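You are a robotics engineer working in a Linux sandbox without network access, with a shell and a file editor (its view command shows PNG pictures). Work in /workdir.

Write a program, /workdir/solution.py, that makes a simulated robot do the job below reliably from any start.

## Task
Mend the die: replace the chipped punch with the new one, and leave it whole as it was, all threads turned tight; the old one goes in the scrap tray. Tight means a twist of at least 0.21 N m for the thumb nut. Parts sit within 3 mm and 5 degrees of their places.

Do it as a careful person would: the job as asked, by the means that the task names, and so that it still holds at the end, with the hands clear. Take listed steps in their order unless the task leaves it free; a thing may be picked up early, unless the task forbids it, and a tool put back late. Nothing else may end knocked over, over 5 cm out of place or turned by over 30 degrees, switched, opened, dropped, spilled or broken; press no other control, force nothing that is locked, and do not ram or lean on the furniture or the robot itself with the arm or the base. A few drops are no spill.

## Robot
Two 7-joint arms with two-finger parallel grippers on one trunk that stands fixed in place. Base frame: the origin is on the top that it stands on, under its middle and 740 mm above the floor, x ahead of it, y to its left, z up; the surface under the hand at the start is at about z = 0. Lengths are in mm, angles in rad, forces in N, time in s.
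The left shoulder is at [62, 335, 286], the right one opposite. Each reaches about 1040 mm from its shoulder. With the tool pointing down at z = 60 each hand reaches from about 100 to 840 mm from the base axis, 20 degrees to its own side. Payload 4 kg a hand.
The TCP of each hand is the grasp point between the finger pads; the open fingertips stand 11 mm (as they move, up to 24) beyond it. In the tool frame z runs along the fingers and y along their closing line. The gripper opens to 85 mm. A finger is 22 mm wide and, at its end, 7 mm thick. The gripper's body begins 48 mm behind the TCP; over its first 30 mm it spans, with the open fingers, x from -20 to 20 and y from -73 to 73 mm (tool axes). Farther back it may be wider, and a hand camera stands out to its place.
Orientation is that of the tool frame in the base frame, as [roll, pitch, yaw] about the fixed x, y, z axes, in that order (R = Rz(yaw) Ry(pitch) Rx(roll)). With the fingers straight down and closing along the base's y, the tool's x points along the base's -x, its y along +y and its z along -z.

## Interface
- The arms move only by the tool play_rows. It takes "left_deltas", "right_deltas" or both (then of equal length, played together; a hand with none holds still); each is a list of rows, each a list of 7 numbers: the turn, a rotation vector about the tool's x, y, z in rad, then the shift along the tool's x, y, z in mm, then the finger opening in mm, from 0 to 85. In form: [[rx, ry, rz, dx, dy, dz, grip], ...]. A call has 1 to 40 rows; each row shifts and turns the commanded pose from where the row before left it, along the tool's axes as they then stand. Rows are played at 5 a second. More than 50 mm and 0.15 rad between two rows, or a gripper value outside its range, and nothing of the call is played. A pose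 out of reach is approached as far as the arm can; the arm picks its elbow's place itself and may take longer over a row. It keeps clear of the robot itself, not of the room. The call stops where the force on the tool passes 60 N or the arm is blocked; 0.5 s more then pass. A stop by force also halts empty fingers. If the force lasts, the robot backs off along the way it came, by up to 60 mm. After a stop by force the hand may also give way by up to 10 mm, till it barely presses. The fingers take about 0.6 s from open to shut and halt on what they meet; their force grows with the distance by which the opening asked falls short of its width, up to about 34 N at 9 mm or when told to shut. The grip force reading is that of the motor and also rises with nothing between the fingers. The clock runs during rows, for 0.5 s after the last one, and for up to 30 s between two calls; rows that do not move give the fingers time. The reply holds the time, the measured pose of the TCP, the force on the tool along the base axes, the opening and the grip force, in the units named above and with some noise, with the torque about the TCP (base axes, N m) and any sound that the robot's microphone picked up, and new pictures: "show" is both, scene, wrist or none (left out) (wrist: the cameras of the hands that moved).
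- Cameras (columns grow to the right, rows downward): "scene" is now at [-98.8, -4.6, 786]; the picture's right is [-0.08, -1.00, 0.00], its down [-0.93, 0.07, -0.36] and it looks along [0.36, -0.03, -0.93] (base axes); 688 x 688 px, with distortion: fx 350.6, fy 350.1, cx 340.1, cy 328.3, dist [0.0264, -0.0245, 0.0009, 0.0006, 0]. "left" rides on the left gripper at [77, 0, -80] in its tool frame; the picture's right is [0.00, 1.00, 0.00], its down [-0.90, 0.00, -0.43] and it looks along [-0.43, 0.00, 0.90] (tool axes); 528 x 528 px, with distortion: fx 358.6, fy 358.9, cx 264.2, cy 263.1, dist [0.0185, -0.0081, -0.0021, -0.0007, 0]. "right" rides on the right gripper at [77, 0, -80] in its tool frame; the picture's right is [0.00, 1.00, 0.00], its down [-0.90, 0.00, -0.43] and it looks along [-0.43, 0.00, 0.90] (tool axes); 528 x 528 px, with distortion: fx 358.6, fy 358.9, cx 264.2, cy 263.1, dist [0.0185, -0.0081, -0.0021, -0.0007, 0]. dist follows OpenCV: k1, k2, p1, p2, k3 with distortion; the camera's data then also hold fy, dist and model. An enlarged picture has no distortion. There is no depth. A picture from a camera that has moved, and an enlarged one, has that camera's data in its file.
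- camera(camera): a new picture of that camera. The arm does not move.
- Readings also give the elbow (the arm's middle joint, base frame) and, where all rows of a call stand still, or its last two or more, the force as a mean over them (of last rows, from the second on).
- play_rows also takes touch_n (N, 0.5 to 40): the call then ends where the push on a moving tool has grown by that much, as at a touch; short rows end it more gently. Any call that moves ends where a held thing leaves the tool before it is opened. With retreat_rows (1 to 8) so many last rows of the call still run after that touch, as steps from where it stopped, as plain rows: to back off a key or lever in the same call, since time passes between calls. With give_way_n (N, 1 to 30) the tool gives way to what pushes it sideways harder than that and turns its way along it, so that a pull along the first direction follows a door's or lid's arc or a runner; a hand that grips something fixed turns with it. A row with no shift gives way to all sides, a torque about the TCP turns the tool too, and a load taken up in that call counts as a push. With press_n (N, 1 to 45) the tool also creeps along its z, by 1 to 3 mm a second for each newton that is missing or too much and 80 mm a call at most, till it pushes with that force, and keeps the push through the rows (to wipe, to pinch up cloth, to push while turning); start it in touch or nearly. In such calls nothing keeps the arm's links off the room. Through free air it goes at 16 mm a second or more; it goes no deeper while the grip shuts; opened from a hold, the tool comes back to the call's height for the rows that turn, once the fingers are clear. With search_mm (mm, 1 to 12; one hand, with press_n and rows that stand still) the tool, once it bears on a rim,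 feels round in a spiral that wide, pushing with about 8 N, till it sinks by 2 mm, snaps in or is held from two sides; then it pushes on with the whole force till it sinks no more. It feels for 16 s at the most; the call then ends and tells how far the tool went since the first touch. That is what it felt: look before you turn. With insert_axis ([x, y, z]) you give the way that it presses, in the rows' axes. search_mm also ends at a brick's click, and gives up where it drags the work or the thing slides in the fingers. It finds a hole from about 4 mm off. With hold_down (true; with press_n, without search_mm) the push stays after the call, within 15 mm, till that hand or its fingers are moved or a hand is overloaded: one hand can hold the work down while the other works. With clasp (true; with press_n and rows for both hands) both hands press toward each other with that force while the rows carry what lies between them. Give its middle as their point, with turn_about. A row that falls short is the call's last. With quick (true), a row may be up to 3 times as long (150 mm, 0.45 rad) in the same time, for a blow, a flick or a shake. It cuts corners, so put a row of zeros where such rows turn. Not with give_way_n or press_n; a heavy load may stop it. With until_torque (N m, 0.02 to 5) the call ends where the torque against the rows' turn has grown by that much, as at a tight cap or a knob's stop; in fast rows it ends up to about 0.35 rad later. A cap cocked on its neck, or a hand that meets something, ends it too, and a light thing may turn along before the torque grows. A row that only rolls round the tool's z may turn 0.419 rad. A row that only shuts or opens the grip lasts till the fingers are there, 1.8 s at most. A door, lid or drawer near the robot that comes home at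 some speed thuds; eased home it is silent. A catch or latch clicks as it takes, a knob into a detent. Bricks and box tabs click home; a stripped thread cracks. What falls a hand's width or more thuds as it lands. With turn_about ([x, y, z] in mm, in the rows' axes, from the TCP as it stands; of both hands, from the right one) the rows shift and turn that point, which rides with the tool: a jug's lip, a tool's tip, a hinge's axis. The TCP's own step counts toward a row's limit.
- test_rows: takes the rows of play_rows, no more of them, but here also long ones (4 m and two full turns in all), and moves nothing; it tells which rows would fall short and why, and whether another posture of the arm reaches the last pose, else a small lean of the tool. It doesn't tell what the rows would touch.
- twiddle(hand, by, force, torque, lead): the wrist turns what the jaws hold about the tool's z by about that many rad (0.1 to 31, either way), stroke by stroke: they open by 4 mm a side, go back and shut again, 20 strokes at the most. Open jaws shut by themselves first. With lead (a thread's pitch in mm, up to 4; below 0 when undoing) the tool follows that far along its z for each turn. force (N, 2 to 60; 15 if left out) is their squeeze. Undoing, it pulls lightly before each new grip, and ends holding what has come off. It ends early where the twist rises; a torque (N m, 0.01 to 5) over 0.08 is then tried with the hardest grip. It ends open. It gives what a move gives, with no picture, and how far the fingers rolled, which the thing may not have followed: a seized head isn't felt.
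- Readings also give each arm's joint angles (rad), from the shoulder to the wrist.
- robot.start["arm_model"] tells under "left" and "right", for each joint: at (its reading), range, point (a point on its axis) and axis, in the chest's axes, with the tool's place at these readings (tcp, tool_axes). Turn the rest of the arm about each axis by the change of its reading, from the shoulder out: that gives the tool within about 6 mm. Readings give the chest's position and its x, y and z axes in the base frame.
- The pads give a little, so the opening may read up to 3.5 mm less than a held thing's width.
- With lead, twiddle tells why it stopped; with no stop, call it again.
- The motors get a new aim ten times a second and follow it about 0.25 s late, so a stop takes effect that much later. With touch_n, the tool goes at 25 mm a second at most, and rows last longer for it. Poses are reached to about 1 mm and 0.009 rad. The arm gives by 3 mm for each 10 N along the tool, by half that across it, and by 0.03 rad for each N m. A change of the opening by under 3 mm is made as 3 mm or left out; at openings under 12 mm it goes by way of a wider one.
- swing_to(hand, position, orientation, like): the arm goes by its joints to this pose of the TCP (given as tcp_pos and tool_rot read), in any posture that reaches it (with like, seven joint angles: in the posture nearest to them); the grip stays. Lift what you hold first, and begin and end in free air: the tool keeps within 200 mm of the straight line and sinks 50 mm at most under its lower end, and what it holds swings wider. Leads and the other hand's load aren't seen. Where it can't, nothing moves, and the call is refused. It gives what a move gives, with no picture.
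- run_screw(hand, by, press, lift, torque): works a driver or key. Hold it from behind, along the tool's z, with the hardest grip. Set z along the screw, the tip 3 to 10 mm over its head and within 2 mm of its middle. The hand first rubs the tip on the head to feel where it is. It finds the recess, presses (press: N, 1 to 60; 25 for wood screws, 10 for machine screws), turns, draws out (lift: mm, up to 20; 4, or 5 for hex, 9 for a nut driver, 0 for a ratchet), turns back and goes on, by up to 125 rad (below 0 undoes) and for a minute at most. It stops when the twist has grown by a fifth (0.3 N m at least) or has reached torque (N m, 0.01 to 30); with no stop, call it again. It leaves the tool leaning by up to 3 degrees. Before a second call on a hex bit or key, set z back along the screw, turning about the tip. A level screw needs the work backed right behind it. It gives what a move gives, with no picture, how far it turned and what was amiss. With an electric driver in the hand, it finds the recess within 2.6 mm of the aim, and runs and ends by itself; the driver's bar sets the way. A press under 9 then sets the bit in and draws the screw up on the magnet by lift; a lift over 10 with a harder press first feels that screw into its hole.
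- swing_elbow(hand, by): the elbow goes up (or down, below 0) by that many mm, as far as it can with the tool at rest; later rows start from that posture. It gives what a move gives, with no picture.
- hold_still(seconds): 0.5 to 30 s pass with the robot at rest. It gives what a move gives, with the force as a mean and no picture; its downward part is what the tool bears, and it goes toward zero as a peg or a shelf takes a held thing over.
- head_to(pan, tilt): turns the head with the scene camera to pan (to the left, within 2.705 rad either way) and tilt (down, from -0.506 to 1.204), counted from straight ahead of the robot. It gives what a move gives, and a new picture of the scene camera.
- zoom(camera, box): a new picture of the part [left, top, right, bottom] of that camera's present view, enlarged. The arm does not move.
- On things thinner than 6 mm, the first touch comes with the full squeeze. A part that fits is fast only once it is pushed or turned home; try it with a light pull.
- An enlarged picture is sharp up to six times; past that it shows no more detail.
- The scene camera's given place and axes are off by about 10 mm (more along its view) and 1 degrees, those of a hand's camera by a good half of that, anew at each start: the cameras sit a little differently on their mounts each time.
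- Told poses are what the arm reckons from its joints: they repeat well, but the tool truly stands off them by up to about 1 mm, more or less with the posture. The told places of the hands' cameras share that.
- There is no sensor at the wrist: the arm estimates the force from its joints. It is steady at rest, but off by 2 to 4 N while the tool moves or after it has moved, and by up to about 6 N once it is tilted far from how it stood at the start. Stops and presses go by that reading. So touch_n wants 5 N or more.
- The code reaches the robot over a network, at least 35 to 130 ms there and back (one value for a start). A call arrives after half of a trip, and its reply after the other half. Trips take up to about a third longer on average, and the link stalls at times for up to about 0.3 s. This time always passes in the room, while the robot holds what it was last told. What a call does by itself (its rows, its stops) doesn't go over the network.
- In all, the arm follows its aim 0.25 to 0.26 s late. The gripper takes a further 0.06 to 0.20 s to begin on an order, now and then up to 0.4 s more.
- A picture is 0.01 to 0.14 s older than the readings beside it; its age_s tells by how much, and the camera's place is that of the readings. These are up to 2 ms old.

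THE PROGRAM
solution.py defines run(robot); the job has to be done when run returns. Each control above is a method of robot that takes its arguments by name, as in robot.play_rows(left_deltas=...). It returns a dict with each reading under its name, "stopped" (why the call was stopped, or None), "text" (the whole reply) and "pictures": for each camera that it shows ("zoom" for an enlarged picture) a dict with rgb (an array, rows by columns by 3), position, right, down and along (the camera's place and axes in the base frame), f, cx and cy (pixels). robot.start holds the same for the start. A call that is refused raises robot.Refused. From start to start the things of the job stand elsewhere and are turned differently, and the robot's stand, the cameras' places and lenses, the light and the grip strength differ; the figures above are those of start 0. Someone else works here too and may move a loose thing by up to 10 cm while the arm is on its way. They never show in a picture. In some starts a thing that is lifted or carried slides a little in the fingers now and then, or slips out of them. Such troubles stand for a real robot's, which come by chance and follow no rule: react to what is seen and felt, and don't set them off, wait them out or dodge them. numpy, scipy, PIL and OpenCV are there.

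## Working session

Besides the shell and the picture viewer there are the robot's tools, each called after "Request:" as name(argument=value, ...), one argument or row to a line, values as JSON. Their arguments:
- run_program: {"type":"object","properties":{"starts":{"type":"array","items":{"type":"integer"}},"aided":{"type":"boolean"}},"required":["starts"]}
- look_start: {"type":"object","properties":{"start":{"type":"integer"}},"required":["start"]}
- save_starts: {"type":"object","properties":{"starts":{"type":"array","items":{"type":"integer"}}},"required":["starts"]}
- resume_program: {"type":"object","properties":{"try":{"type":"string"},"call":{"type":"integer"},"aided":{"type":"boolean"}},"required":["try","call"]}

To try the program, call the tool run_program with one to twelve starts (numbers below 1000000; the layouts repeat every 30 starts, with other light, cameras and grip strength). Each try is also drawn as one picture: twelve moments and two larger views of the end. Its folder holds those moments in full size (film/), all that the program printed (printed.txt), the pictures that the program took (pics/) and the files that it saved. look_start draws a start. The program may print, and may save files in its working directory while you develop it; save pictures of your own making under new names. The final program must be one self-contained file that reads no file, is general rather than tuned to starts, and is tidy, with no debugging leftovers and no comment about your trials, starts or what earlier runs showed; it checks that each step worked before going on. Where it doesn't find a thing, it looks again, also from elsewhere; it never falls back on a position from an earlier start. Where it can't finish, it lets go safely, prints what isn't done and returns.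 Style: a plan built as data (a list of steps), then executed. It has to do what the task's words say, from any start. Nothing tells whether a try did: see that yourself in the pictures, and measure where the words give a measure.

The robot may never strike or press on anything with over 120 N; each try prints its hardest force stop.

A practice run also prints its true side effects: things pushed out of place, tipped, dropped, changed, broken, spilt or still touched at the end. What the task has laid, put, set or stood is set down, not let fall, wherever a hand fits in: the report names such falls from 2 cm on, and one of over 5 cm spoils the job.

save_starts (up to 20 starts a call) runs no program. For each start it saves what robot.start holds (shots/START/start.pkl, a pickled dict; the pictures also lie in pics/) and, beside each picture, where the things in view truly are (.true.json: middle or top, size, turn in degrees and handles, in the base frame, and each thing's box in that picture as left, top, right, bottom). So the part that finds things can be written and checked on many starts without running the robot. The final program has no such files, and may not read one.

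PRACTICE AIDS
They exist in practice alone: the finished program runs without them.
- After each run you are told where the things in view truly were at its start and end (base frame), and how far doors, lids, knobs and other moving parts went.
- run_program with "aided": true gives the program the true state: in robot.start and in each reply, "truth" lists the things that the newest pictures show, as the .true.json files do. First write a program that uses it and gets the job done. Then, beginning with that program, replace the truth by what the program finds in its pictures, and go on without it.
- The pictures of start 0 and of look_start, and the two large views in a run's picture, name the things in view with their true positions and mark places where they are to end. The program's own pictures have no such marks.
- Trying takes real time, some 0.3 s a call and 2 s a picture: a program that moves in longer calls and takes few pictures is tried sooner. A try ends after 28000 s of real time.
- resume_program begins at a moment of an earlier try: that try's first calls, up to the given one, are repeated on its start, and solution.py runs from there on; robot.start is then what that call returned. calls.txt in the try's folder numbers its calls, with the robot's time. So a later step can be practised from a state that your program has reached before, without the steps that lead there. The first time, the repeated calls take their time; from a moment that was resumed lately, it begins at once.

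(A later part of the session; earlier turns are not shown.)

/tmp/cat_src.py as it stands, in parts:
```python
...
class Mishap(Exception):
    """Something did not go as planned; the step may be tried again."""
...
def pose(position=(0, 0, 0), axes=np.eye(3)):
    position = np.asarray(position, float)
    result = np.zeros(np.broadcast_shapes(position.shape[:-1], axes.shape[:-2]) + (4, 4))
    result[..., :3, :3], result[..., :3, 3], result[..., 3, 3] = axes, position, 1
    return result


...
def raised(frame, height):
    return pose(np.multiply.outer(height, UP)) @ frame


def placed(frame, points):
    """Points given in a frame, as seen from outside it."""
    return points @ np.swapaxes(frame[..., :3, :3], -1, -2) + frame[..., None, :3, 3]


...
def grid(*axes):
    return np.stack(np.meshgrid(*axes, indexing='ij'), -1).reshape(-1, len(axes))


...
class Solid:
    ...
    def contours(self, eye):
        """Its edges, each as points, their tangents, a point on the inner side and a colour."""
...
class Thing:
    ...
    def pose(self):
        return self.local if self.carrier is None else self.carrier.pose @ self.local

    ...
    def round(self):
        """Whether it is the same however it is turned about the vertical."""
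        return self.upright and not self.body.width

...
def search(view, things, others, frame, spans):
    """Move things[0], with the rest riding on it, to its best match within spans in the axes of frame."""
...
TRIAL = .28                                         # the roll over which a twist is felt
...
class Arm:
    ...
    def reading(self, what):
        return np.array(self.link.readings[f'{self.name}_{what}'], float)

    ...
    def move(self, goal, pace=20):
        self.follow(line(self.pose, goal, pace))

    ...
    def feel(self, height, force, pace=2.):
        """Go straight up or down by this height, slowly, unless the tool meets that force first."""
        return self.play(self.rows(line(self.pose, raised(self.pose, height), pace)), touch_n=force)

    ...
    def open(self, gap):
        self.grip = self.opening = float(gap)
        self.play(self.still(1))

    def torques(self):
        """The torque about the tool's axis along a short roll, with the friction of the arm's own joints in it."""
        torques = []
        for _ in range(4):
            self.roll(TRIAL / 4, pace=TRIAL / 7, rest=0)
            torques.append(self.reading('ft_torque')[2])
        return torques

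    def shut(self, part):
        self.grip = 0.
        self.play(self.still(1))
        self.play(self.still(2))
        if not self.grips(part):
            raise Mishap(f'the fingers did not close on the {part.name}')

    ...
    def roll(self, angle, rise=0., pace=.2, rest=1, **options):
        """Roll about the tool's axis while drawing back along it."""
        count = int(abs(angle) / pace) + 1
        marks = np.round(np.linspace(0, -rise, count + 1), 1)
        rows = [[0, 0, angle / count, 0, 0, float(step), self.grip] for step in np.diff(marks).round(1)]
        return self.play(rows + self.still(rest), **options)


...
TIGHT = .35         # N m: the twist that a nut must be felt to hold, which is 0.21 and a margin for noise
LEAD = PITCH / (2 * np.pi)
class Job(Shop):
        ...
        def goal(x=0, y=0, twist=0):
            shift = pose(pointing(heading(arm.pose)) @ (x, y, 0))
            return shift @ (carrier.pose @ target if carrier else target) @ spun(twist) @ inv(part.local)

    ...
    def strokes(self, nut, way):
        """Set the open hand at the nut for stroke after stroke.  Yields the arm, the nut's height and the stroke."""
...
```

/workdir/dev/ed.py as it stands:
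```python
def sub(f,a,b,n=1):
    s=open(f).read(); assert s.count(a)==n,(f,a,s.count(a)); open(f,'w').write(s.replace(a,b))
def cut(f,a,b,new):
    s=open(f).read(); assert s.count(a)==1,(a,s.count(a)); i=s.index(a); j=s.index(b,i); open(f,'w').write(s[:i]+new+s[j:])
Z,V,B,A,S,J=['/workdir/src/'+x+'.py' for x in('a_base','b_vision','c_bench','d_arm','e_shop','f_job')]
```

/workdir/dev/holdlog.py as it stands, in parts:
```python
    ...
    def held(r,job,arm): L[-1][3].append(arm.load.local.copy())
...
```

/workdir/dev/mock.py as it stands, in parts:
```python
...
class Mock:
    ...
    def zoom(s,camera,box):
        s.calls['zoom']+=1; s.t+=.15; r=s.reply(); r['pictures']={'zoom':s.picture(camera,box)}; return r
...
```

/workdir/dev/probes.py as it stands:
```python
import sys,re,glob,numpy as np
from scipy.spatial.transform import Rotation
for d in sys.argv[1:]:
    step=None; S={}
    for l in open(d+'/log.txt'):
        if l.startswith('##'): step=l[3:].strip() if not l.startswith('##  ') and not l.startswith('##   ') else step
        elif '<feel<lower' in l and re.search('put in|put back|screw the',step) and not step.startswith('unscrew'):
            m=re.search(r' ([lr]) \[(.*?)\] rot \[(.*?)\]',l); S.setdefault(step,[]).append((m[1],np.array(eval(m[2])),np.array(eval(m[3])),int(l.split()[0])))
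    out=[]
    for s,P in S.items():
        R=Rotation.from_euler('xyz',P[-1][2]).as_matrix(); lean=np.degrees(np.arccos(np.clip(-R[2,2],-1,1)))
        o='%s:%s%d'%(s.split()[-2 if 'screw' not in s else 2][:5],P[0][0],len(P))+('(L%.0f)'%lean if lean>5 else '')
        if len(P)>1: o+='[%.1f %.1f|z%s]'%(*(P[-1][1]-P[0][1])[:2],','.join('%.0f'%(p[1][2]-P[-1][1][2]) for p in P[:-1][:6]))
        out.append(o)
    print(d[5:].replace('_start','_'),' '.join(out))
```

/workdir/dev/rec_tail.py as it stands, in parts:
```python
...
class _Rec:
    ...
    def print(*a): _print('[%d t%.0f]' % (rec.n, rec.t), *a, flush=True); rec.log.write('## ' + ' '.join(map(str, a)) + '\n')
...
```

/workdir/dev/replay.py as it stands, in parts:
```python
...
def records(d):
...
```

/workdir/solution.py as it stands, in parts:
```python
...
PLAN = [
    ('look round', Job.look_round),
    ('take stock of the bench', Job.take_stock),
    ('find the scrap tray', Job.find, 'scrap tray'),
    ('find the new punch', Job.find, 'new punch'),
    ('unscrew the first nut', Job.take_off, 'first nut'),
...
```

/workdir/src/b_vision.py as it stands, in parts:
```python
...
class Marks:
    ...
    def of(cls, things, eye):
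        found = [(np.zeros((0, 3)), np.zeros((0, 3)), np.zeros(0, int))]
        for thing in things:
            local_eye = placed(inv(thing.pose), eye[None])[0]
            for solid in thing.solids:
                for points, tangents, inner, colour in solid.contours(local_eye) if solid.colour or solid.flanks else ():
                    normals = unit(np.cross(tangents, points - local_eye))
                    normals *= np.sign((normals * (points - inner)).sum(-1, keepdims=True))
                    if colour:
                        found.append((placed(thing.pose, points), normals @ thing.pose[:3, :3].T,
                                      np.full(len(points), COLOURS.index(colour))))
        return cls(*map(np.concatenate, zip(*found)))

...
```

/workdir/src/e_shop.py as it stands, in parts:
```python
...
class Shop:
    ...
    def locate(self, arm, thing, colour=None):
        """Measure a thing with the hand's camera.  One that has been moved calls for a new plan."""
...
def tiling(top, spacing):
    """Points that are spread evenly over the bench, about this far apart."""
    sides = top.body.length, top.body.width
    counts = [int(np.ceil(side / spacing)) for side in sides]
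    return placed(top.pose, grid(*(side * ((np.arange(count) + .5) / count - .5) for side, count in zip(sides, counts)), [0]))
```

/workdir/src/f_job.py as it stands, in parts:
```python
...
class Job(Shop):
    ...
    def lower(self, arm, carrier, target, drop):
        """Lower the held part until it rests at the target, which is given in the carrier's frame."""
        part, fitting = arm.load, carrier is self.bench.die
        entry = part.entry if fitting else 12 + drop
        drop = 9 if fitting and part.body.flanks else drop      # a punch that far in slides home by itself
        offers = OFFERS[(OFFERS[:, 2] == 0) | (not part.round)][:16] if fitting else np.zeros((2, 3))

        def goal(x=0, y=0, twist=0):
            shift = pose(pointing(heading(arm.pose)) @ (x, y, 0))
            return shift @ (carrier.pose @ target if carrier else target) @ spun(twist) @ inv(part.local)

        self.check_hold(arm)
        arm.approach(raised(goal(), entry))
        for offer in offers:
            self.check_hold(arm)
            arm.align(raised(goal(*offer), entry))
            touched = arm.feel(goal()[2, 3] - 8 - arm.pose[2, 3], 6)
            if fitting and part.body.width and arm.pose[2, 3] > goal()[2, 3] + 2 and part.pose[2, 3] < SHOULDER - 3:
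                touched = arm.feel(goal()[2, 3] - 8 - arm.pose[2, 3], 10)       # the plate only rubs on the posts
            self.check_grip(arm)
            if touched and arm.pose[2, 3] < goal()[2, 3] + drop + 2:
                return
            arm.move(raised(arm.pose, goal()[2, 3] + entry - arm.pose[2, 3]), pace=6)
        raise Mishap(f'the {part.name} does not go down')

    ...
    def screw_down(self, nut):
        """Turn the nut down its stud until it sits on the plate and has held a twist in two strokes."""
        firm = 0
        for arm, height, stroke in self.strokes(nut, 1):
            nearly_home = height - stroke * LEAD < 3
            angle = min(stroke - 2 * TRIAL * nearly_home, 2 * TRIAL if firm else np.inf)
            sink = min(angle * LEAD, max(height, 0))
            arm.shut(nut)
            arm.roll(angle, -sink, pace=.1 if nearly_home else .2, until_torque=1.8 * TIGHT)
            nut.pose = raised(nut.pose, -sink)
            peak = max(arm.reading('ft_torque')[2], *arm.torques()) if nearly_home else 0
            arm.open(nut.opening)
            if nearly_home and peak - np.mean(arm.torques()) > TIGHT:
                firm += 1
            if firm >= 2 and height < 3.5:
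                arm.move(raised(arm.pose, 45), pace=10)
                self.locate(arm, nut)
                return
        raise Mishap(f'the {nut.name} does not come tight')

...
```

View /workdir/m.png

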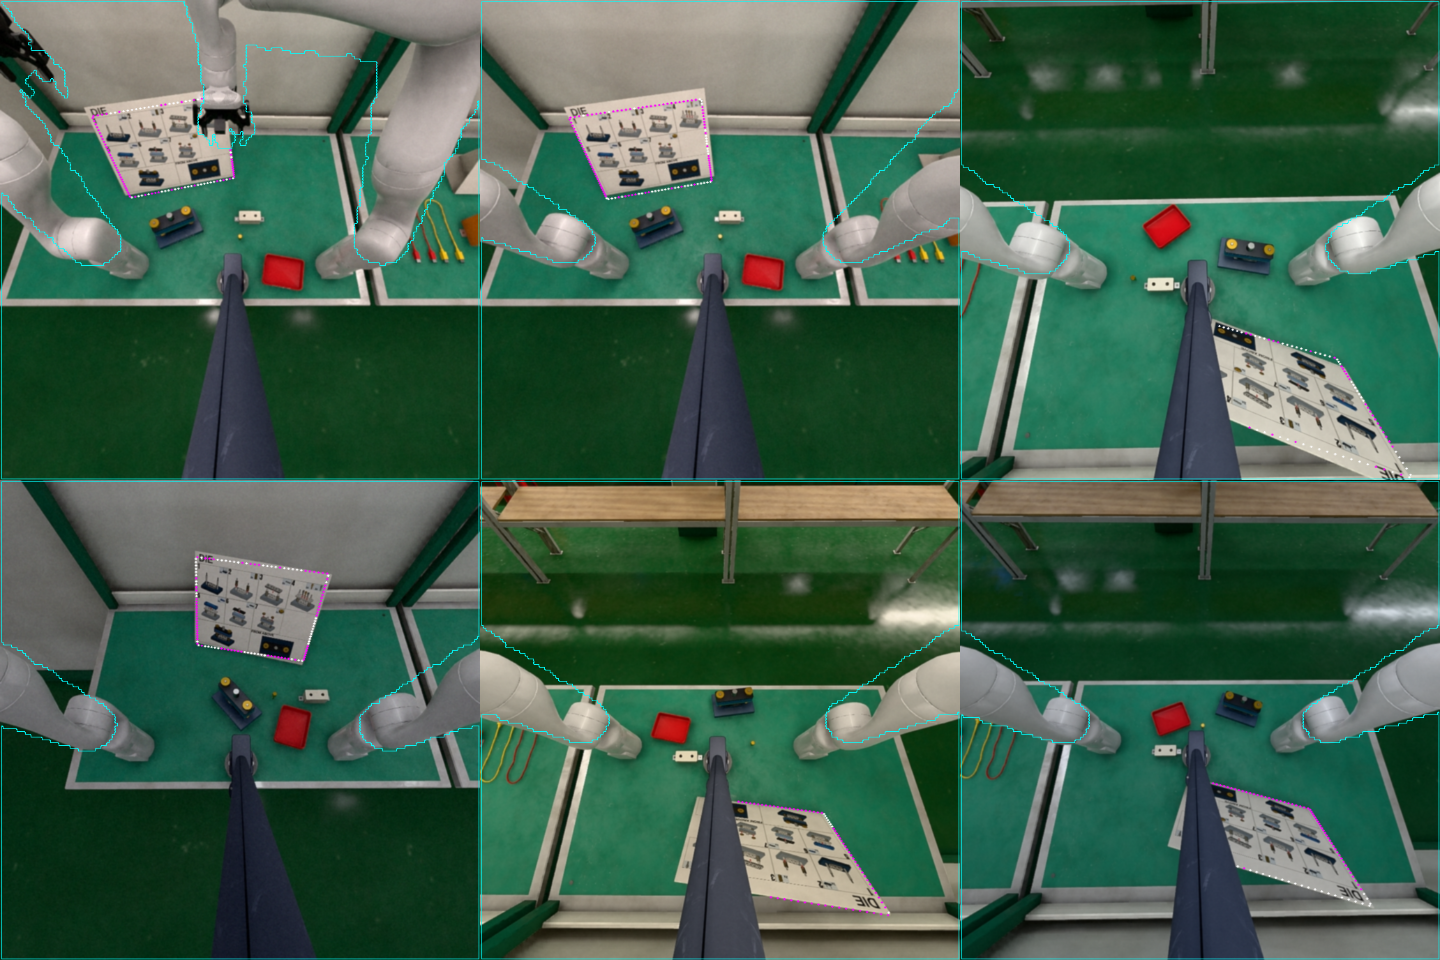

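```bash
cd /workdir; export OMP_NUM_THREADS=1 OPENBLAS_NUM_THREADS=1
cat > dev/seq.py <<'E'
"""seq.py run from to hand name"""
exec(open('/workdir/dev/replay.py').read())
R=records('runs/'+sys.argv[1]); h=sys.argv[4]
for n in range(int(sys.argv[2]),int(sys.argv[3])):
    nm,k,r=R[n]
    if not isinstance(r,dict): continue
    if nm=='zoom': print(n,'zoom',[(t['centre'],t['yaw'],t['tilt']) for t in r.get('truth',[]) if t['name']==sys.argv[5] and 'centre' in t])
    elif nm!='test_rows':
        rows=k.get(h+'_deltas',[])
        print(n,nm[:5],len(rows),k.get('touch_n',''),'tcp',np.round(r[h+'_tcp_pos']),'rot',np.round(r[h+'_tool_rot'],2),'F',np.round(r[h+'_contact_force']),'gap',r[h+'_finger_gap'],'gf',r[h+'_grip_force'],(r['stopped'] or '')[:50], re.findall(r'[Ss]ound[^\n]*',r['text'])[:1])
E
python3 dev/seq.py 020_start141 451 472 left 'shank plate' | cut -c1-220; echo; python3 dev/seq.py 020_start127 559 574 left 'shank plate' | cut -c1-220; echo; python3 dev/seq.py 020_start139 422 452 right 'chipped punch' | cut -c1-220 | head -0;  python3 dev/seq.py 020_start139 424 452 left 'chipped punch' | cut -c1-220
```

```text
451 play_ 2  tcp [  19. -140.   78.] rot [-3.14 -0.   -2.1 ] F [-0.  0.  1.] gap 30.8 gf 0.1  []
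452 play_ 2  tcp [  19. -142.   78.] rot [ 3.14  0.01 -2.11] F [ 0.  0. -0.] gap 30.8 gf 0.0  []
453 play_ 2  tcp [  21. -141.   78.] rot [-3.14 -0.   -2.1 ] F [-1.  0. -1.] gap 30.8 gf 0.0  []
454 play_ 2  tcp [  20. -141.   78.] rot [-3.14 -0.   -2.11] F [ 0.  0. -1.] gap 30.8 gf 0.0  []
455 play_ 14 8 tcp [  20. -140.   36.] rot [-3.14  0.   -2.11] F [ 1. -0.  1.] gap 30.8 gf 0.1  []
456 play_ 1  tcp [  20. -140.   36.] rot [-3.14  0.   -2.11] F [ 2. -0.  1.] gap 20.0 gf 32.2  []
457 play_ 2  tcp [  19. -140.   37.] rot [-3.14  0.   -2.11] F [ 1. -0.  1.] gap 20.0 gf 33.3  []
458 play_ 7 20 tcp [  19. -140.   41.] rot [-3.14  0.   -2.11] F [ 1. -0. -6.] gap 20.0 gf 33.3  []
459 play_ 4 26 tcp [  19. -141.   52.] rot [-3.14  0.   -2.11] F [ 1.  0. -7.] gap 20.0 gf 33.1  []
460 zoom [([18.0, -142.0, 34.0], 59.0, 0)]
461 play_ 5  tcp [  20. -141.  171.] rot [-3.14 -0.   -2.11] F [-0. -1.  0.] gap 0.0 gf 26.2 stopped in row 5 (left hand): the held thing left  []
462 play_ 1  tcp [  20. -141.  170.] rot [-3.14 -0.   -2.11] F [-0. -0. -0.] gap 30.8 gf 0.1  []
463 swing 0  tcp [  19. -151.  205.] rot [-3.14 -0.01 -1.57] F [ 0.  0. -1.] gap 30.8 gf 0.0  []
465 zoom [([25.0, -145.0, 18.0], 67.0, 0)]
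466 swing 0  tcp [  24. -154.  185.] rot [-3.14  0.   -1.84] F [-0.  0.  2.] gap 30.8 gf 0.1  []
468 zoom [([25.0, -145.0, 18.0], 67.0, 0)]
469 zoom [([25.0, -145.0, 18.0], 67.0, 0)]
470 play_ 1  tcp [  24. -154.  185.] rot [-3.14  0.   -1.83] F [-0.  0.  2.] gap 30.8 gf 0.1  []
471 swing 0  tcp [  26. -144.  182.] rot [-3.14  0.   -1.98] F [-1. -0. -0.] gap 30.8 gf 0.1  []

559 play_ 2  tcp [ 361. -221.   78.] rot [-3.14 -0.   -1.32] F [-0. -1.  1.] gap 30.7 gf 0.1  []
560 play_ 2  tcp [ 360. -220.   78.] rot [-3.14  0.01 -1.32] F [ 1. -1.  1.] gap 30.7 gf 0.0  []
561 play_ 14 8 tcp [ 360. -219.   38.] rot [-3.14  0.01 -1.32] F [ 1. -0.  2.] gap 30.7 gf 0.1  []
562 play_ 1  tcp [ 360. -221.   38.] rot [-3.14  0.01 -1.32] F [ 2. -1.  2.] gap 20.1 gf 34.6  []
563 play_ 2  tcp [ 360. -221.   38.] rot [-3.14  0.01 -1.32] F [ 2. -1.  3.] gap 20.1 gf 35.5  []
564 play_ 7 20 tcp [ 360. -220.   42.] rot [-3.14  0.01 -1.32] F [ 0. -1. -4.] gap 20.1 gf 34.4  []
565 play_ 4 26 tcp [ 360. -220.   54.] rot [-3.14  0.01 -1.32] F [-0. -0. -6.] gap 20.1 gf 34.3  []
566 zoom [([360.0, -220.0, 33.0], -76.0, 0)]
567 play_ 5  tcp [ 360. -219.  170.] rot [-3.14  0.   -1.32] F [ 1. -2. -0.] gap 0.0 gf 28.3 stopped in row 5 (left hand): the held thing left  []
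568 play_ 1  tcp [ 360. -219.  170.] rot [-3.14  0.   -1.32] F [ 1. -2.  1.] gap 30.7 gf 0.1  []
569 play_ 2 20 tcp [ 360. -219.  175.] rot [-3.14  0.   -1.32] F [ 1. -2.  0.] gap 30.7 gf 0.1  []
570 swing 0  tcp [ 364. -228.  205.] rot [ 3.14 -0.   -1.04] F [ 0. -2. -0.] gap 30.7 gf 0.1  []
572 zoom [([355.0, -219.0, 18.0], -81.0, 0)]
573 swing 0  tcp [ 360. -229.  184.] rot [ 3.14  0.   -1.04] F [ 1. -1.  2.] gap 30.7 gf 0.0  []

424 swing 0  tcp [ 176. -102.  386.] rot [ 3.14  0.   -1.27] F [-1.  1. -0.] gap 14.0 gf 35.9  []
425 swing 0  tcp [ 251. -381.  205.] rot [ 3.14 -0.27 -1.27] F [ 2. -1. -2.] gap 14.0 gf 36.2  []
427 zoom [([252.0, -385.0, 168.0], -74.0, 1)]
428 zoom [([252.0, -384.0, 168.0], -74.0, 1)]
429 play_ 26 12 tcp [ 251. -380.   77.] rot [ 3.14 -0.27 -1.27] F [ 1. -1. -0.] gap 14.0 gf 35.5  []
430 zoom [([252.0, -383.0, 40.0], -75.0, 1)]
431 play_ 2  tcp [ 252. -383.   83.] rot [ 3.14 -0.24 -1.27] F [ 1.  0. -2.] gap 14.0 gf 35.6  []
432 play_ 11 6 tcp [ 252. -384.   63.] rot [ 3.14 -0.24 -1.27] F [-0. -1.  2.] gap 14.0 gf 36.2  []
433 play_ 5  tcp [ 252. -383.   80.] rot [ 3.14 -0.24 -1.27] F [-1. -2. -2.] gap 14.0 gf 36.0  []
434 zoom [([253.0, -386.0, 44.0], -75.0, 2)]
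435 play_ 2  tcp [ 252. -383.   82.] rot [ 3.14 -0.24 -1.27] F [ 1. -2. -3.] gap 14.0 gf 35.9  []
436 play_ 2  tcp [ 252. -383.   82.] rot [ 3.14 -0.24 -1.27] F [ 1. -2. -3.] gap 14.0 gf 35.8  []
437 play_ 11 6 tcp [ 253. -383.   63.] rot [ 3.14 -0.25 -1.27] F [-1.  0.  2.] gap 14.0 gf 35.7  []
438 play_ 5  tcp [ 253. -383.   79.] rot [ 3.14 -0.24 -1.27] F [ 1.  0. -2.] gap 14.0 gf 36.3  []
439 play_ 20 20 tcp [ 252. -383.  175.] rot [ 3.14 -0.25 -1.27] F [ 0.  0. -2.] gap 14.0 gf 35.5  []
440 zoom [([253.0, -386.0, 139.0], -75.0, 1)]
441 swing 0  tcp [ 252. -382.  209.] rot [ 3.14 -0.26 -1.27] F [ 0.  0. -2.] gap 14.0 gf 36.1  []
443 zoom [([253.0, -385.0, 173.0], -75.0, 1)]
444 zoom [([253.0, -385.0, 173.0], -75.0, 1)]
445 play_ 26 12 tcp [ 251. -382.   80.] rot [ 3.14 -0.26 -1.27] F [-1. -1. -0.] gap 14.0 gf 35.1  []
446 zoom [([252.0, -385.0, 44.0], -75.0, 0)]
447 play_ 2  tcp [ 251. -382.   80.] rot [ 3.14 -0.26 -1.27] F [ 0. -0. -1.] gap 14.0 gf 35.8  []
448 play_ 2  tcp [ 251. -381.   80.] rot [ 3.14 -0.26 -1.27] F [ 0. -2. -2.] gap 14.0 gf 36.1  []
449 play_ 11 6 tcp [ 251. -382.   63.] rot [ 3.14 -0.26 -1.27] F [ 0. -1.  1.] gap 14.0 gf 35.4 stopped in row 11 (left hand): the force on the to []
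450 play_ 1  tcp [ 251. -382.   62.] rot [ 3.14 -0.26 -1.27] F [ 0. -1. -0.] gap 27.6 gf 0.0  []
451 play_ 6  tcp [ 251. -381.  108.] rot [ 3.14 -0.26 -1.27] F [ 2. -1. -4.] gap 27.6 gf 0.1  []
```

```bash
cd /workdir; export OMP_NUM_THREADS=1 OPENBLAS_NUM_THREADS=1
cat > dev/slips.py <<'E'
exec(open('/workdir/dev/replay.py').read())
for d in sys.argv[1:]:
    if 'left the tool' not in open(d+'/printed.txt').read() and 'slipped' not in open(d+'/printed.txt').read(): continue
    R=records(d); steps=[(int(a),b) for a,b in re.findall(r'\[(\d+) t\d+\] (\S.*)',open(d+'/printed.txt').read())]
    for n,(nm,k,r) in enumerate(R):
        if isinstance(r,dict) and r.get('stopped') and 'left the tool' in r['stopped']:
            h=k.get('hand') or next(x[:-7] for x in k if x.endswith('_deltas')); p=next(x[2] for x in R[n-1::-1] if isinstance(x[2],dict) and h+'_tcp_pos' in x[2])
            print(d[5:],n,[b for a,b in steps if a<n][-1][:28],'|',nm[:5],len(k.get(h+'_deltas',[])),r['stopped'][8:16],'z %.0f>%.0f'%(p[h+'_tcp_pos'][2],r[h+'_tcp_pos'][2]),'gap',p[h+'_finger_gap'],'gf',p[h+'_grip_force'],'t %.0f'%r['t'],re.findall(r'[^\n.]*thud[^\n.]*',r['text'])[:1])
E
python3 dev/slips.py runs/01[6-9]_* runs/020_* | cut -c1-220; cat dev/slides.py | cut -c1-200
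```

```text
016_start48 579 put back the shank plate | swing 0 (left ha z 342>319 gap 44.0 gf 43.7 t 1011 ['heard: thud, thud']
017_start40 216 unscrew the second nut | swing 0 (left ha z 134>171 gap 29.9 gf 40.7 t 415 []
018_start81 134 unscrew the first nut | play_ 2 in row 2 z 152>170 gap 29.9 gf 39.9 t 252 []
019_start101 262 lift off the shank plate | swing 0 (left ha z 170>172 gap 43.9 gf 40.5 t 492 ['heard: thud']
019_start134 158 unscrew the first nut | swing 0 (left ha z 165>172 gap 29.7 gf 39.3 t 285 ['heard: thud']
019_start134 663 put back the shank plate | play_ 4 in row 4 z 30>42 gap 44.0 gf 39.7 t 1029 []
019_start134 735 put back the shank plate | play_ 2 in row 2 z 154>154 gap 44.0 gf 38.8 t 1122 []
019_start97 346 lift off the shank plate | play_ 2 in row 1 z 156>156 gap 44.2 gf 0.0 t 586 []
020_start127 567 put back the shank plate | play_ 5 in row 5 z 54>170 gap 20.1 gf 34.3 t 862 []
020_start141 461 put back the shank plate | play_ 5 in row 5 z 52>171 gap 20.0 gf 33.1 t 794 ['heard: thud']
exec(open('/workdir/dev/vlib.py').read())
import re
NAME={'new punch':'punch','first nut':'thumb nut','second nut':'thumb nut'}
for f in sorted(glob.glob('data/01[6-9]*.pkl')+glob.glob('data/02*.pkl')):
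    run=os.path.basename(f)[:-4]; D=dataset(run); out=[]; last=None
    for e in D:
        if e['fn'].startswith('locate<straddle') and 'strokes' not in e['fn']: last=None
        if not e['fn'].startswith('check_hold'): continue
        c=[x for x in e['truth'] if x['name']==NAME.get(e['who'],e['who']) and 'centre' in x]
        if not c: continue
        p=min((placed(inv(e['tool']),np.array([x['centre']],float))[0] for x in c),key=norm)
        if last is not None and last[0]==e['who'] and e['n']-last[2]<14 and abs(p[2]-last[1][2])>2.2: out.append('%s@%d %s'%(e['who'][:5],e['n'],(p-last[1]).round().astype(int)))
        last=(e['who'],p,e['n'])
    step=''
    for l in open('runs/'+run+'/log.txt'):
        if re.match('## [a-z]',l): step=l[3:].strip()
        if 'the held thing' in l and not l.startswith('#'): out.append('OUT@%s(%s)'%(l.split()[0],' '.join(step.split()[-2:]) if 'screw' not in step else 'nut'))
    if out: print(run,*out)
```

```bash
cd /workdir; export OMP_NUM_THREADS=1 OPENBLAS_NUM_THREADS=1; python3 dev/probes.py runs/019_* runs/020_* | cut -c1-200; python3 dev/slides.py | grep -E '^(019|020)' | cut -c1-250
```

```text
019_101 new:r1(L17)
019_103 new:l1 backi:l1 shank:l2[0.3 0.1|z6] first:l2[-0.2 1.1|z8] secon:r1
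019_108 new:l1 backi:l1 shank:l1 first:l2[-0.2 -0.3|z7] secon:r1
019_111 new:r1 backi:l1 shank:l1 first:l1 secon:l1
019_113 new:r1(L16) backi:l3[0.8 0.2|z24,17] shank:l1 first:l1 secon:l1
019_115 new:l1 backi:l1 shank:l2[0.4 1.3|z7] first:l1 secon:l2[-0.7 0.4|z8]
019_134 new:l2[-96.2 -39.0|z-49] backi:r4(L15)[-128.4 -200.0|z-73,23,25] shank:l6(L28)[-0.2 5.4|z-5,-6,-0,1,18] first:l1 secon:l1
019_90 new:l1 backi:l12[-0.2 -1.2|z24,23,24,25,3,24] shank:r2[-0.3 0.2|z5] first:r1 secon:l1
019_91 new:l1 backi:l1 shank:l1 first:l1 secon:l1
019_92 new:l1 backi:l1 shank:l4[0.3 0.8|z6,5,6] first:l1 secon:l2[-0.3 0.9|z8]
019_93 new:l1(L14) backi:l1 shank:l1 first:l2[0.5 0.7|z8] secon:l1
019_97 new:r1(L15) backi:l1 shank:l1 first:l1 secon:l2[-0.1 1.3|z8]
020_120 new:l1 backi:l1 shank:r1 first:r1 secon:l1
020_122 new:l1 backi:r1(L15) shank:l2[0.8 0.6|z6] first:l1 secon:l1
020_126 new:l1 backi:l4[-0.2 0.0|z22,25,24] shank:l1 first:r1 secon:l2[-0.6 1.4|z8]
020_127 new:r1(L15) backi:l1 shank:l1 first:l1 secon:l2[-0.4 1.0|z8]
020_131 new:r1(L15) backi:l4[-0.7 -0.2|z23,24,23] shank:l1 first:l10[-2.9 -0.1|z9,8,9,9,10,9] secon:l1
020_133 new:l1 backi:l1 shank:l1 first:l1 secon:l1
020_138 new:l1 backi:l1 shank:l1 first:l1(L15) secon:r1
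020_139 new:l1(L29) backi:l3[1.3 0.3|z24,26] shank:l1 first:l1 secon:l1
020_141 new:r1 backi:l2[0.0 0.1|z4] shank:l1 first:l1 secon:l1
020_143 
020_145 new:l1 backi:l1 shank:l2[0.2 0.9|z6] first:l2[-0.4 0.4|z8] secon:l7[-1.4 0.3|z9,10,9,8,9,9]
020_164 new:l2[-97.7 -98.8|z-46] backi:l1(L14) shank:l1 first:l1 secon:l1(L14)
019_start101 OUT@262(shank plate)
019_start134 shank@711 [0 0 5] OUT@158(nut) OUT@663(shank plate) OUT@735(shank plate)
019_start93 OUT@251(shank plate)
019_start97 OUT@346(shank plate)
020_start120 shank@268 [0 0 2]
020_start127 backi@541 [1 0 5] OUT@567(shank plate)
020_start133 backi@434 [ 0 -1  6]
020_start141 shank@493 [ 0 -1  5] OUT@461(shank plate)
020_start164 backi@402 [-1 -1  4] new p@472 [1 0 3]
```

```bash
cd /workdir; cat runs/01[6-9]_*/log.txt runs/020_*/log.txt | grep -o "heard: [a-z, ]*" | sort | uniq -c; python3 - <<'E'
exec(open('/workdir/dev/replay.py').read())
from collections import Counter
C=Counter()
for d in glob.glob('runs/019_*')+glob.glob('runs/020_*'):
    for nm,k,r in records(d):
        if isinstance(r,dict): C.update(re.findall(r'heard: [a-z, ]*',r['text']))
print(C)
E
awk 'length>120{print FILENAME":"FNR": "$0}' src/*.py; cat dev/build.sh; python3 -m pyflakes solution.py 2>&1 | head
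```

```text
      5 heard: thud
      1 heard: thud, thud
Counter({'heard: thud': 4})
src/b_vision.py:129:                 for points, tangents, inner, colour in solid.contours(local_eye) if solid.colour or solid.flanks else ():
src/e_shop.py:103:         for swing, offset in ((-2.3, (-10, 40, 170)), (-.8, (-10, -50, 110)), (.8, (-10, 50, 170)), (2.3, (-10, -40, 110))):
src/e_shop.py:228:     return placed(top.pose, grid(*(side * ((np.arange(count) + .5) / count - .5) for side, count in zip(sides, counts)), [0]))
#!/bin/sh
cd /workdir
if [ "$1" = final ]; then cat src/[a-z]_*.py > solution.py; else cat src/[a-z]_*.py dev/rec_tail.py > solution.py; fi
python3 -m py_compile solution.py && wc -l solution.py
python3.13: No module named pyflakes
```

```bash
cd /workdir; python3 - <<'E'
exec(open('dev/ed.py').read())
sub(V,"""            for solid in thing.solids:
                for points, tangents, inner, colour in solid.contours(local_eye) if solid.colour or solid.flanks else ():
""","""            for solid in (solid for solid in thing.solids if solid.colour or solid.flanks):
                for points, tangents, inner, colour in solid.contours(local_eye):
""")
sub(S,"""        for swing, offset in ((-2.3, (-10, 40, 170)), (-.8, (-10, -50, 110)), (.8, (-10, 50, 170)), (2.3, (-10, -40, 110))):
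""","""        for swing, *offset in ((-2.3, -10, 40, 170), (-.8, -10, -50, 110), (.8, -10, 50, 170), (2.3, -10, -40, 110)):
""")
cut(S,"    sides = top.body.length, top.body.width\n","    return placed(top.pose, grid(*(side","""    sides = np.array([top.body.length, top.body.width])
    shares = [(np.arange(count) + .5) / count - .5 for count in np.ceil(sides / spacing)]
""")
s=open(S).read(); i=s.index("    return placed(top.pose, grid(*(side"); open(S,'w').write(s[:i]+"    return placed(top.pose, grid(*shares, [0]) * (*sides, 0))\n")
sub(J,"arm.feel(goal()[2, 3] - 8 - arm.pose[2, 3], 6)","arm.feel(goal()[2, 3] - 14 - arm.pose[2, 3], 6)")
sub(J,"arm.feel(goal()[2, 3] - 8 - arm.pose[2, 3], 10)       #","arm.feel(goal()[2, 3] - 8 - arm.pose[2, 3], 10)       #")
cut(J,"        firm = 0\n        for arm, height, stroke in self.strokes(nut, 1):","        raise Mishap(f'the {nut.name} does not come tight')","""        held = []
        for arm, height, stroke in self.strokes(nut, 1):
            nearly_home = height - stroke * LEAD < 3
            angle = min(stroke - 2 * TRIAL * nearly_home, 2 * TRIAL if held else np.inf)
            sink = min(angle * LEAD, max(height, 0))
            arm.shut(nut)
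            arm.roll(angle, -sink, pace=.1 if nearly_home else .2, until_torque=1.8 * TIGHT)
            nut.pose = raised(nut.pose, -sink)
            peak = max(arm.reading('ft_torque')[2], *arm.torques()) if nearly_home else 0
            arm.open(nut.opening)
            twist = peak - np.mean(arm.torques()) if nearly_home else 0
            if twist > TIGHT:
                held.append(twist)
            if len(held) >= 2 and height < 3.5:
                arm.move(raised(arm.pose, 45), pace=10)
                self.locate(arm, nut)
                print(f'the {nut.name} holds a twist of {held[-1]:.2f} N m')
                return
""")
E
cat dev/rec_tail.py; tail -8 src/e_shop.py
```

```text
# ---- DEV RECORDER
import pickle as _pk, time as _time, traceback as _tb, sys as _sys
class _Rec:
    def __init__(s, robot):
        s.r, s.Refused, s.start = robot, robot.Refused, robot.start
        s.f = open('rec.pkl', 'wb'); s.log = open('log.txt', 'w'); s.n = 0; s.t = 0; s.t0 = _time.time()
        s.dump('start', {}, robot.start)
    def dump(s, name, k, r):
        if isinstance(r, dict):
            r = dict(r); r['pictures'] = {c: {**p, 'rgb': (p['rgb'].shape, int(p['rgb'].sum()))} for c, p in r.get('pictures', {}).items()}
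        _pk.dump((name, k, r), s.f); s.f.flush()
    def __getattr__(s, name):
        def call(**k):
            s.n += 1; fr = _sys._getframe(2); st = []
            while fr and fr.f_code.co_name != 'perform': st.append(fr.f_code.co_name); fr = fr.f_back
            try: r = getattr(s.r, name)(**k)
            except s.Refused as e:
                s.dump(name, k, str(e)); s.log.write('%d %s REFUSED %s\n' % (s.n, name, e)); raise
            s.dump(name, k, r); s.t = r.get('t', s.t)
            h = k.get('hand') or next((x[:-7] for x in k if x.endswith('_deltas')), None); x = ''
            if h and h + '_tcp_pos' in r:
                x = '%s %s rot %s F %s tz %s gap %s gf %s' % (h[0], *(np.round(r[h + '_' + w], 2).tolist() for w in ('tcp_pos', 'tool_rot', 'contact_force')), r[h + '_ft_torque'][2], r[h + '_finger_gap'], r[h + '_grip_force'])
            if name == 'test_rows': x = r['text'][:150]
            if name == 'zoom': x = '%s %s' % (k['camera'], k['box'])
            snd = ' '.join(l for l in r['text'].splitlines() if 'sound' in l or 'heard' in l)
            s.log.write('%d t%.1f R%.0f %s [%s] %s %s %s\n' % (s.n, s.t, _time.time() - s.t0, name, '<'.join(st[:4]), x, r['stopped'] or '', snd)); s.log.flush()
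            return r
        return call
_run, _print = run, print
def run(robot):
    global print
    rec = _Rec(robot)
    def print(*a): _print('[%d t%.0f]' % (rec.n, rec.t), *a, flush=True); rec.log.write('## ' + ' '.join(map(str, a)) + '\n')
    _run(rec)
            raise Mishap(f'the {thing.name} is nowhere to be seen')


def tiling(top, spacing):
    """Points that are spread evenly over the bench, about this far apart."""
    sides = np.array([top.body.length, top.body.width])
    shares = [(np.arange(count) + .5) / count - .5 for count in np.ceil(sides / spacing)]
    return placed(top.pose, grid(*shares, [0]) * (*sides, 0))
```

```bash
cd /workdir; dev/build.sh; cat >> solution.py <<'E'
def _probe(job, nut):
    gen = job.strokes(nut, -1)
    arm, height, stroke = next(gen)
    arm.roll(-.3)
    arm.roll(.1, pace=.04)
    fr = []
    for _ in range(4):
        arm.roll(-.035, pace=.02, rest=0); fr.append(float(arm.reading('ft_torque')[2]))
    arm.shut(nut); tq = []
    for _ in range(14):
        arm.roll(-.035, pace=.02, rest=0); tq.append(float(arm.reading('ft_torque')[2]))
    arm.open(nut.opening); arm.move(raised(arm.pose, 45), pace=10)
    print(nut.name, 'free', np.round(fr, 2), 'undoing', np.round(tq, 2))
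PLAN[-1:-1] = [('probe', _probe, 'first nut'), ('probe', _probe, 'second nut')]
E
python3 -m py_compile solution.py
```

```text
1886 solution.py
```

Request:
run_program(
  starts=[173,153],
  aided=true,
)

```text
start 173: the program ran to its end; ended at 1664 s after 1127 calls; force stops 0; side effects: none; picture: runs/021_start173/film.png
truly, at the start (base frame, mm): die base middle [107.0, -149.0, 57.0], turned 80.0 degrees; punch plate middle [107.0, -149.0, 65.0], turned 80.0 degrees; punch middle [39.0, 192.0, 22.0], turned -33.0 degrees; backing plate middle [107.0, -149.0, 79.0], turned 80.0 degrees; shank plate middle [107.0, -149.0, 106.0], turned 80.0 degrees; thumb nut middle [97.0, -200.0, 105.0], turned 80.0 degrees; thumb nut middle [116.0, -98.0, 105.0], turned 80.0 degrees; scrap tray top [211.0, 98.0, 4.0], turned 127.0 degrees
truly, at the end (base frame, mm): die base middle [106.0, -148.0, 57.0], turned 80.0 degrees; die spring middle [116.0, -97.0, 40.0], turned 79.0 degrees; punch plate middle [106.0, -148.0, 65.0], turned 79.0 degrees; backing plate middle [107.0, -148.0, 79.0], turned 80.0 degrees; shank plate middle [107.0, -149.0, 106.0], turned 79.0 degrees; thumb nut middle [97.0, -200.0, 105.0], turned 152.0 degrees; thumb nut middle [116.0, -97.0, 105.0], turned 170.0 degrees; chipped punch middle [223.0, 81.0, 26.0], turned 112.0 degrees; scrap tray top [211.0, 98.0, 4.0], turned 127.0 degrees
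[0 t0] look round
[10 t22] take stock of the bench
[34 t67] find the scrap tray
[34 t67] find the new punch
[54 t91] unscrew the first nut
[238 t362] unscrew the second nut
[330 t539] lift off the shank plate
[365 t582] lift off the backing plate
[397 t624] put the chipped punch in the scrap tray
[427 t664] put in the new punch
[488 t768] put back the backing plate
[529 t830] put back the shank plate
[563 t872] screw the first nut on tight
[890 t1298] the first nut holds a twist of 0.38 N m
[890 t1298] screw the second nut on tight
[1036 t1553] the second nut holds a twist of 0.40 N m
[1036 t1553] probe
[1084 t1612] first nut free [-0.05  0.01  0.06  0.16] undoing [-0.13 -0.1  -0.01 -0.14 -0.16 -0.44 -0.46 -0.54 -0.34 -0.37 -0.27 -0.22
 -0.31 -0.33]
[1084 t1612] probe
[1122 t1654] second nut free [-0.04 -0.01 -0.04 -0.01] undoing [ 0.07 -0.18 -0.21 -0.31 -0.23 -0.27 -0.32 -0.09 -0.13 -0.2   0.06 -0.09
 -0.27 -0.15]
[1122 t1654] take the hands away
[1127 t1664] The die is mended.

start 153: the program ran to its end; ended at 1514 s after 893 calls; force stops 0; side effects: none; picture: runs/021_start153/film.png
truly, at the start (base frame, mm): die base middle [179.0, -96.0, 57.0], turned -38.0 degrees; punch plate middle [179.0, -96.0, 65.0], turned -38.0 degrees; punch middle [201.0, -396.0, 22.0], turned -140.0 degrees; backing plate middle [179.0, -96.0, 79.0], turned -38.0 degrees; shank plate middle [179.0, -96.0, 106.0], turned -38.0 degrees; thumb nut middle [138.0, -64.0, 105.0], turned -38.0 degrees; thumb nut middle [220.0, -128.0, 105.0], turned -38.0 degrees; scrap tray top [407.0, -435.0, 4.0], turned -78.0 degrees; scrap tray middle [407.0, -435.0, 13.0], turned -78.0 degrees; leaflet middle [373.0, 45.0, 133.0], turned -57.0 degrees
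truly, at the end (base frame, mm): die base middle [179.0, -96.0, 57.0], turned -38.0 degrees; die spring middle [138.0, -64.0, 40.0], turned -37.0 degrees; die spring middle [220.0, -128.0, 40.0], turned -38.0 degrees; punch plate middle [179.0, -96.0, 65.0], turned -38.0 degrees; backing plate middle [178.0, -96.0, 79.0], turned -38.0 degrees; shank plate middle [178.0, -96.0, 106.0], turned -38.0 degrees; thumb nut middle [138.0, -64.0, 105.0], turned 35.0 degrees; thumb nut middle [220.0, -128.0, 105.0], turned 86.0 degrees; chipped punch middle [408.0, -434.0, 26.0], turned -167.0 degrees; scrap tray top [407.0, -435.0, 4.0], turned -78.0 degrees; leaflet middle [373.0, 45.0, 133.0], turned -57.0 degrees
[0 t0] look round
[10 t23] take stock of the bench
[24 t52]   the views from the left hand do not agree
[40 t88]   the views from the left hand do not agree
[56 t122]   the views from the left hand do not agree
[81 t172] find the scrap tray
[81 t172] find the new punch
[97 t188] unscrew the first nut
[187 t372] unscrew the second nut
[284 t558] lift off the shank plate
[319 t602] lift off the backing plate
[352 t646] put the chipped punch in the scrap tray
[400 t724] put in the new punch
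[435 t781] put back the backing plate
[467 t832] put back the shank plate
[500 t874] screw the first nut on tight
[654 t1137] the first nut holds a twist of 0.47 N m
[654 t1137] screw the second nut on tight
[801 t1397] the second nut holds a twist of 0.45 N m
[801 t1397] probe
[845 t1449] first nut free [-0.02 -0.03 -0.11 -0.12] undoing [-0.41 -0.39 -0.42 -0.28 -0.23 -0.13 -0.23 -0.32 -0.45 -0.56 -0.66 -0.32
 -0.47 -0.43]
[845 t1449] probe
[887 t1501] second nut free [-0.01 -0.01 -0.03  0.02] undoing [-0.18 -0.16 -0.08 -0.16 -0.31 -0.5  -0.66 -0.51 -0.32 -0.4  -0.4  -0.42
 -0.49 -0.39]
[887 t1501] take the hands away
[893 t1514] The die is mended.
```

```bash
cd /workdir; cat > dev/twists.py <<'E'
import sys,re,numpy as np,glob
F=[];L=[];G=[]
for d in sys.argv[1:]:
    seqs=[]; cur=None; step=''
    for l in open(d+'/log.txt'):
        if l.startswith('## '):
            if l.startswith('## screw'): seqs.append([])
            continue
        m=re.search(r'\[(\S+)\].* tz (\S+) gap (\S+) gf (\S+)',l)
        if not m or not seqs: continue
        st,tz,gf=m[1],float(m[2]),float(m[4])
        if st.startswith('play<roll<screw_down'): cur=[[tz],[],gf]
        elif st.startswith('play<roll<torques'):
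            cur[0 if gf>10 else 1].append(tz)
            if len(cur[1])==4: seqs[-1].append(cur)
    for s in seqs:
        if not s: continue
        tw=[max(a)-np.mean(b) for a,b,_ in s]; mean=[np.mean(a[1:])-np.mean(b) for a,b,_ in s]
        k=next(i for i,t in enumerate(tw) if t>.35); F+=tw[:max(k-1,0)]; L.append((tw[-1],mean[-1],s[-1][2],len(tw)-k)); G+=mean[:max(k-1,0)]
        if len(tw)-k>2 or mean[-1]<.22: print(d[5:],'gf %.0f'%s[-1][2],'peak',np.round(tw[-7:],2),'mean',np.round(mean[-7:],2))
L=np.array(L); print(len(L),'free peak',np.percentile(F,[50,90,99,100]).round(2),'free mean',np.percentile(G,[0,50,90,99,100]).round(2),'last peak',np.percentile(L[:,0],[0,10,50,100]).round(2),'last mean',np.percentile(L[:,1],[0,10,50,100]).round(2))
E
python3 dev/twists.py runs/018_* runs/019_* runs/020_* runs/021_* | cut -c1-200
```

```text
018_start60 gf 35 peak [0.05 0.46 0.3  0.22 0.24 0.44] mean [0.03 0.26 0.14 0.12 0.18 0.27]
018_start63 gf 36 peak [0.04 0.53 0.4 ] mean [0.01 0.29 0.18]
018_start70 gf 44 peak [0.1  0.69 0.36] mean [0.02 0.52 0.21]
018_start75 gf 35 peak [0.18 0.6  0.34 0.36] mean [0.12 0.52 0.16 0.26]
018_start76 gf 40 peak [0.09 0.57 0.36] mean [0.05 0.29 0.12]
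018_start82 gf 34 peak [0.23 0.31 0.3  0.28 0.31 0.26 0.41] mean [0.09 0.19 0.2  0.24 0.24 0.16 0.18]
019_start103 gf 42 peak [ 0.06 -0.03  0.44  0.33  0.56] mean [ 0.01 -0.07  0.28  0.15  0.37]
019_start111 gf 35 peak [0.16 0.06 0.55 0.25 0.26 0.44] mean [0.12 0.   0.43 0.16 0.17 0.21]
019_start113 gf 39 peak [0.18 0.08 0.14 0.25 0.06 0.58 0.4 ] mean [ 0.1  -0.02  0.11  0.08  0.02  0.44  0.15]
019_start113 gf 39 peak [0.11 0.4  0.48] mean [0.05 0.28 0.1 ]
019_start90 gf 39 peak [0.55 0.26 0.27 0.46] mean [0.29 0.14 0.21 0.15]
019_start93 gf 33 peak [0.09 0.46 0.29 0.41] mean [-0.01  0.33  0.18  0.26]
019_start93 gf 33 peak [0.02 0.47 0.28 0.34 0.37] mean [0.   0.38 0.24 0.26 0.27]
020_start126 gf 41 peak [0.62 0.45 0.54] mean [0.41 0.31 0.31]
020_start141 gf 33 peak [0.12 0.55 0.42] mean [0.05 0.24 0.2 ]
020_start145 gf 35 peak [0.08 0.39 0.3  0.46] mean [0.03 0.26 0.16 0.29]
020_start164 gf 34 peak [0.1  0.14 0.22 0.56 0.34 0.26 0.42] mean [0.05 0.   0.12 0.28 0.23 0.14 0.35]
021_start153 gf 45 peak [0.58 0.42 0.45] mean [0.24 0.29 0.32]
021_start173 gf 35 peak [0.7  0.16 0.3  0.34 0.26 0.28 0.38] mean [0.41 0.07 0.26 0.2  0.12 0.22 0.32]
70 free peak [0.1  0.2  0.24 0.25] free mean [-0.12  0.02  0.11  0.14  0.16] last peak [0.36 0.38 0.47 0.7 ] last mean [0.1  0.21 0.32 0.61]
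```

```bash
cd /workdir; cat > dev/yaws.py <<'E'
exec(open('/workdir/dev/replay.py').read())
for d in sys.argv[1:]:
    R=records(d); P=open(d+'/printed.txt').read(); n0=int(re.search(r'\[(\d+) t\d+\] screw the first',P)[1]); marks={int(a):b[:22] for a,b in re.findall(r'\[(\d+) t\d+\] (\S.*)',P)}
    N=sorted([t['centre'][:2] for t in R[0][2]['truth'] if t['name']=='thumb nut']); seq=[[],[]]
    first=[[],[]]
    for n,(nm,k,r) in enumerate(R):
        if n in marks and n>n0:
            for s in seq: s.append('|')
        if isinstance(r,dict) and r['pictures']:
            for t in r['truth']:
                for i in (0,1):
                    if t['name']=='thumb nut' and np.hypot(*np.subtract(t['centre'][:2],N[i]))<6 and t['centre'][2]<116:
                        x='%d/%d'%(t['centre'][2],t['yaw']); S=seq[i] if n>n0 else first[i]
                        if not S or S[-1]!=x: S.append(x)
    for i in(0,1): print(d[5:],first[i][0],'...',*seq[i][-11:])
E
python3 dev/yaws.py runs/021_* runs/020_start1{20,26,33,41,45,64} | cut -c1-200
```

```text
021_start153 105/-38 ... 107/150 106/-178 105/27 | 105/27 | 105/27 | 105/35 | |
021_start153 105/-38 ... 108/160 107/175 106/-169 105/73 105/72 | 105/71 | 105/72 | |
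021_start173 105/80 ... 105/141 105/140 105/139 | 105/139 | 105/139 | 105/152 | |
021_start173 105/80 ... 109/-141 108/-125 107/-93 106/-61 105/151 | 105/151 | 105/151 | |
020_start120 105/-140 ... 111/-32 109/-16 108/1 107/33 106/66 105/-85 | 105/-86 | 105/-86 |
020_start120 105/-140 ... 113/-119 112/-102 111/-87 109/-71 108/-55 107/-23 106/12 105/-144 | 105/-145 |
020_start126 105/-131 ... 109/-64 108/-48 107/-33 106/-17 105/-134 105/-135 | 105/-135 | 105/-135 |
020_start126 105/-131 ... 113/-128 112/-112 111/-92 109/-76 108/-60 107/-28 106/5 105/-154 | 105/-155 |
020_start133 105/98 ... 111/-134 109/-119 108/-103 107/-73 106/-44 105/124 | 105/121 | 105/121 |
020_start133 105/98 ... 113/-165 112/-145 111/-129 109/-113 108/-97 107/-65 106/-35 105/171 | 105/170 |
020_start141 105/84 ... 109/-112 108/-95 107/-80 106/-47 105/177 | 105/176 105/178 | 105/178 |
020_start141 105/84 ... 113/-163 112/-148 111/-132 109/-117 108/-100 107/-86 106/-54 105/127 | 105/126 |
020_start145 105/69 ... 108/56 108/-161 107/-3 106/157 106/-46 105/-102 | 105/-102 | 105/-102 |
020_start145 105/69 ... 113/177 112/-167 111/-150 109/-133 108/-118 107/-101 106/-71 105/156 | 105/155 |
020_start164 105/98 ... 110/-157 109/-83 108/-10 107/83 106/174 105/-37 | 105/-37 | 105/-37 |
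020_start164 105/98 ... 107/-140 107/87 107/-28 106/-144 106/100 105/-15 105/-24 105/-25 | 105/-25 |
```

```bash
cd /workdir; sed -n '/^102[8-9] /p;/^103[0-6] /p' runs/021_start173/log.txt | cut -c1-170; cat > solution.py <<'E'
def run(robot):
    def yaw():
        r = robot.zoom(camera='left', box=[0, 0, 528, 528])
        print([(t['centre'], t['yaw']) for t in r['truth'] if t['name'] == 'thumb nut'])
    yaw()
    for torque in (.21, .3, .5):
        r = robot.twiddle(hand='left', by=1.0, force=15, torque=torque, lead=1.25)
        print(torque, r['stopped'], '|', [l for l in r['text'].splitlines() if not l.startswith(('left_', 'right_', 'chest', 'head'))])
        yaw()
E
```

```text
1028 t1545.5 R3864 play_rows [play<roll<torques<screw_down] r [116.4, -96.9, 124.3] rot [-3.14, -0.0, -2.54] F [1.7, 0.8, -2.0] tz 0.31 gap 30.0 gf 34.6  
1029 t1546.5 R3870 play_rows [play<roll<torques<screw_down] r [116.3, -97.1, 124.3] rot [-3.14, -0.0, -2.61] F [2.0, -0.1, -2.4] tz 0.28 gap 30.0 gf 34.7  
1030 t1547.5 R3873 play_rows [play<open<screw_down<put_on] r [116.3, -97.1, 124.3] rot [-3.14, -0.0, -2.62] F [1.1, 0.7, -2.3] tz 0.04 gap 42.9 gf 0.1  
1031 t1548.5 R3874 play_rows [play<roll<torques<screw_down] r [116.3, -97.3, 125.0] rot [-3.14, -0.01, -2.69] F [-0.2, -0.8, 0.0] tz 0.08 gap 42.9 gf 0.0  
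1032 t1549.4 R3875 play_rows [play<roll<torques<screw_down] r [116.2, -97.3, 124.8] rot [-3.14, -0.0, -2.76] F [-0.6, -1.3, -1.9] tz 0.19 gap 42.9 gf 0.2  
1033 t1550.4 R3876 play_rows [play<roll<torques<screw_down] r [115.7, -97.1, 124.8] rot [-3.14, -0.0, -2.83] F [-1.2, 0.5, -1.4] tz 0.12 gap 42.9 gf 0.2  
1034 t1551.4 R3877 play_rows [play<roll<torques<screw_down] r [115.6, -97.1, 124.7] rot [-3.14, 0.0, -2.9] F [0.1, 0.1, 0.2] tz 0.01 gap 42.9 gf 0.2  
1035 t1553.2 R3878 play_rows [play<follow<move<screw_down] r [115.5, -97.9, 169.6] rot [-3.14, 0.0, -2.9] F [0.9, -0.2, -1.6] tz -0.03 gap 42.9 gf 0.1  
1036 t1553.2 R3879 zoom [view<locate<screw_down<put_on] right [172, 183, 348, 359]  
```

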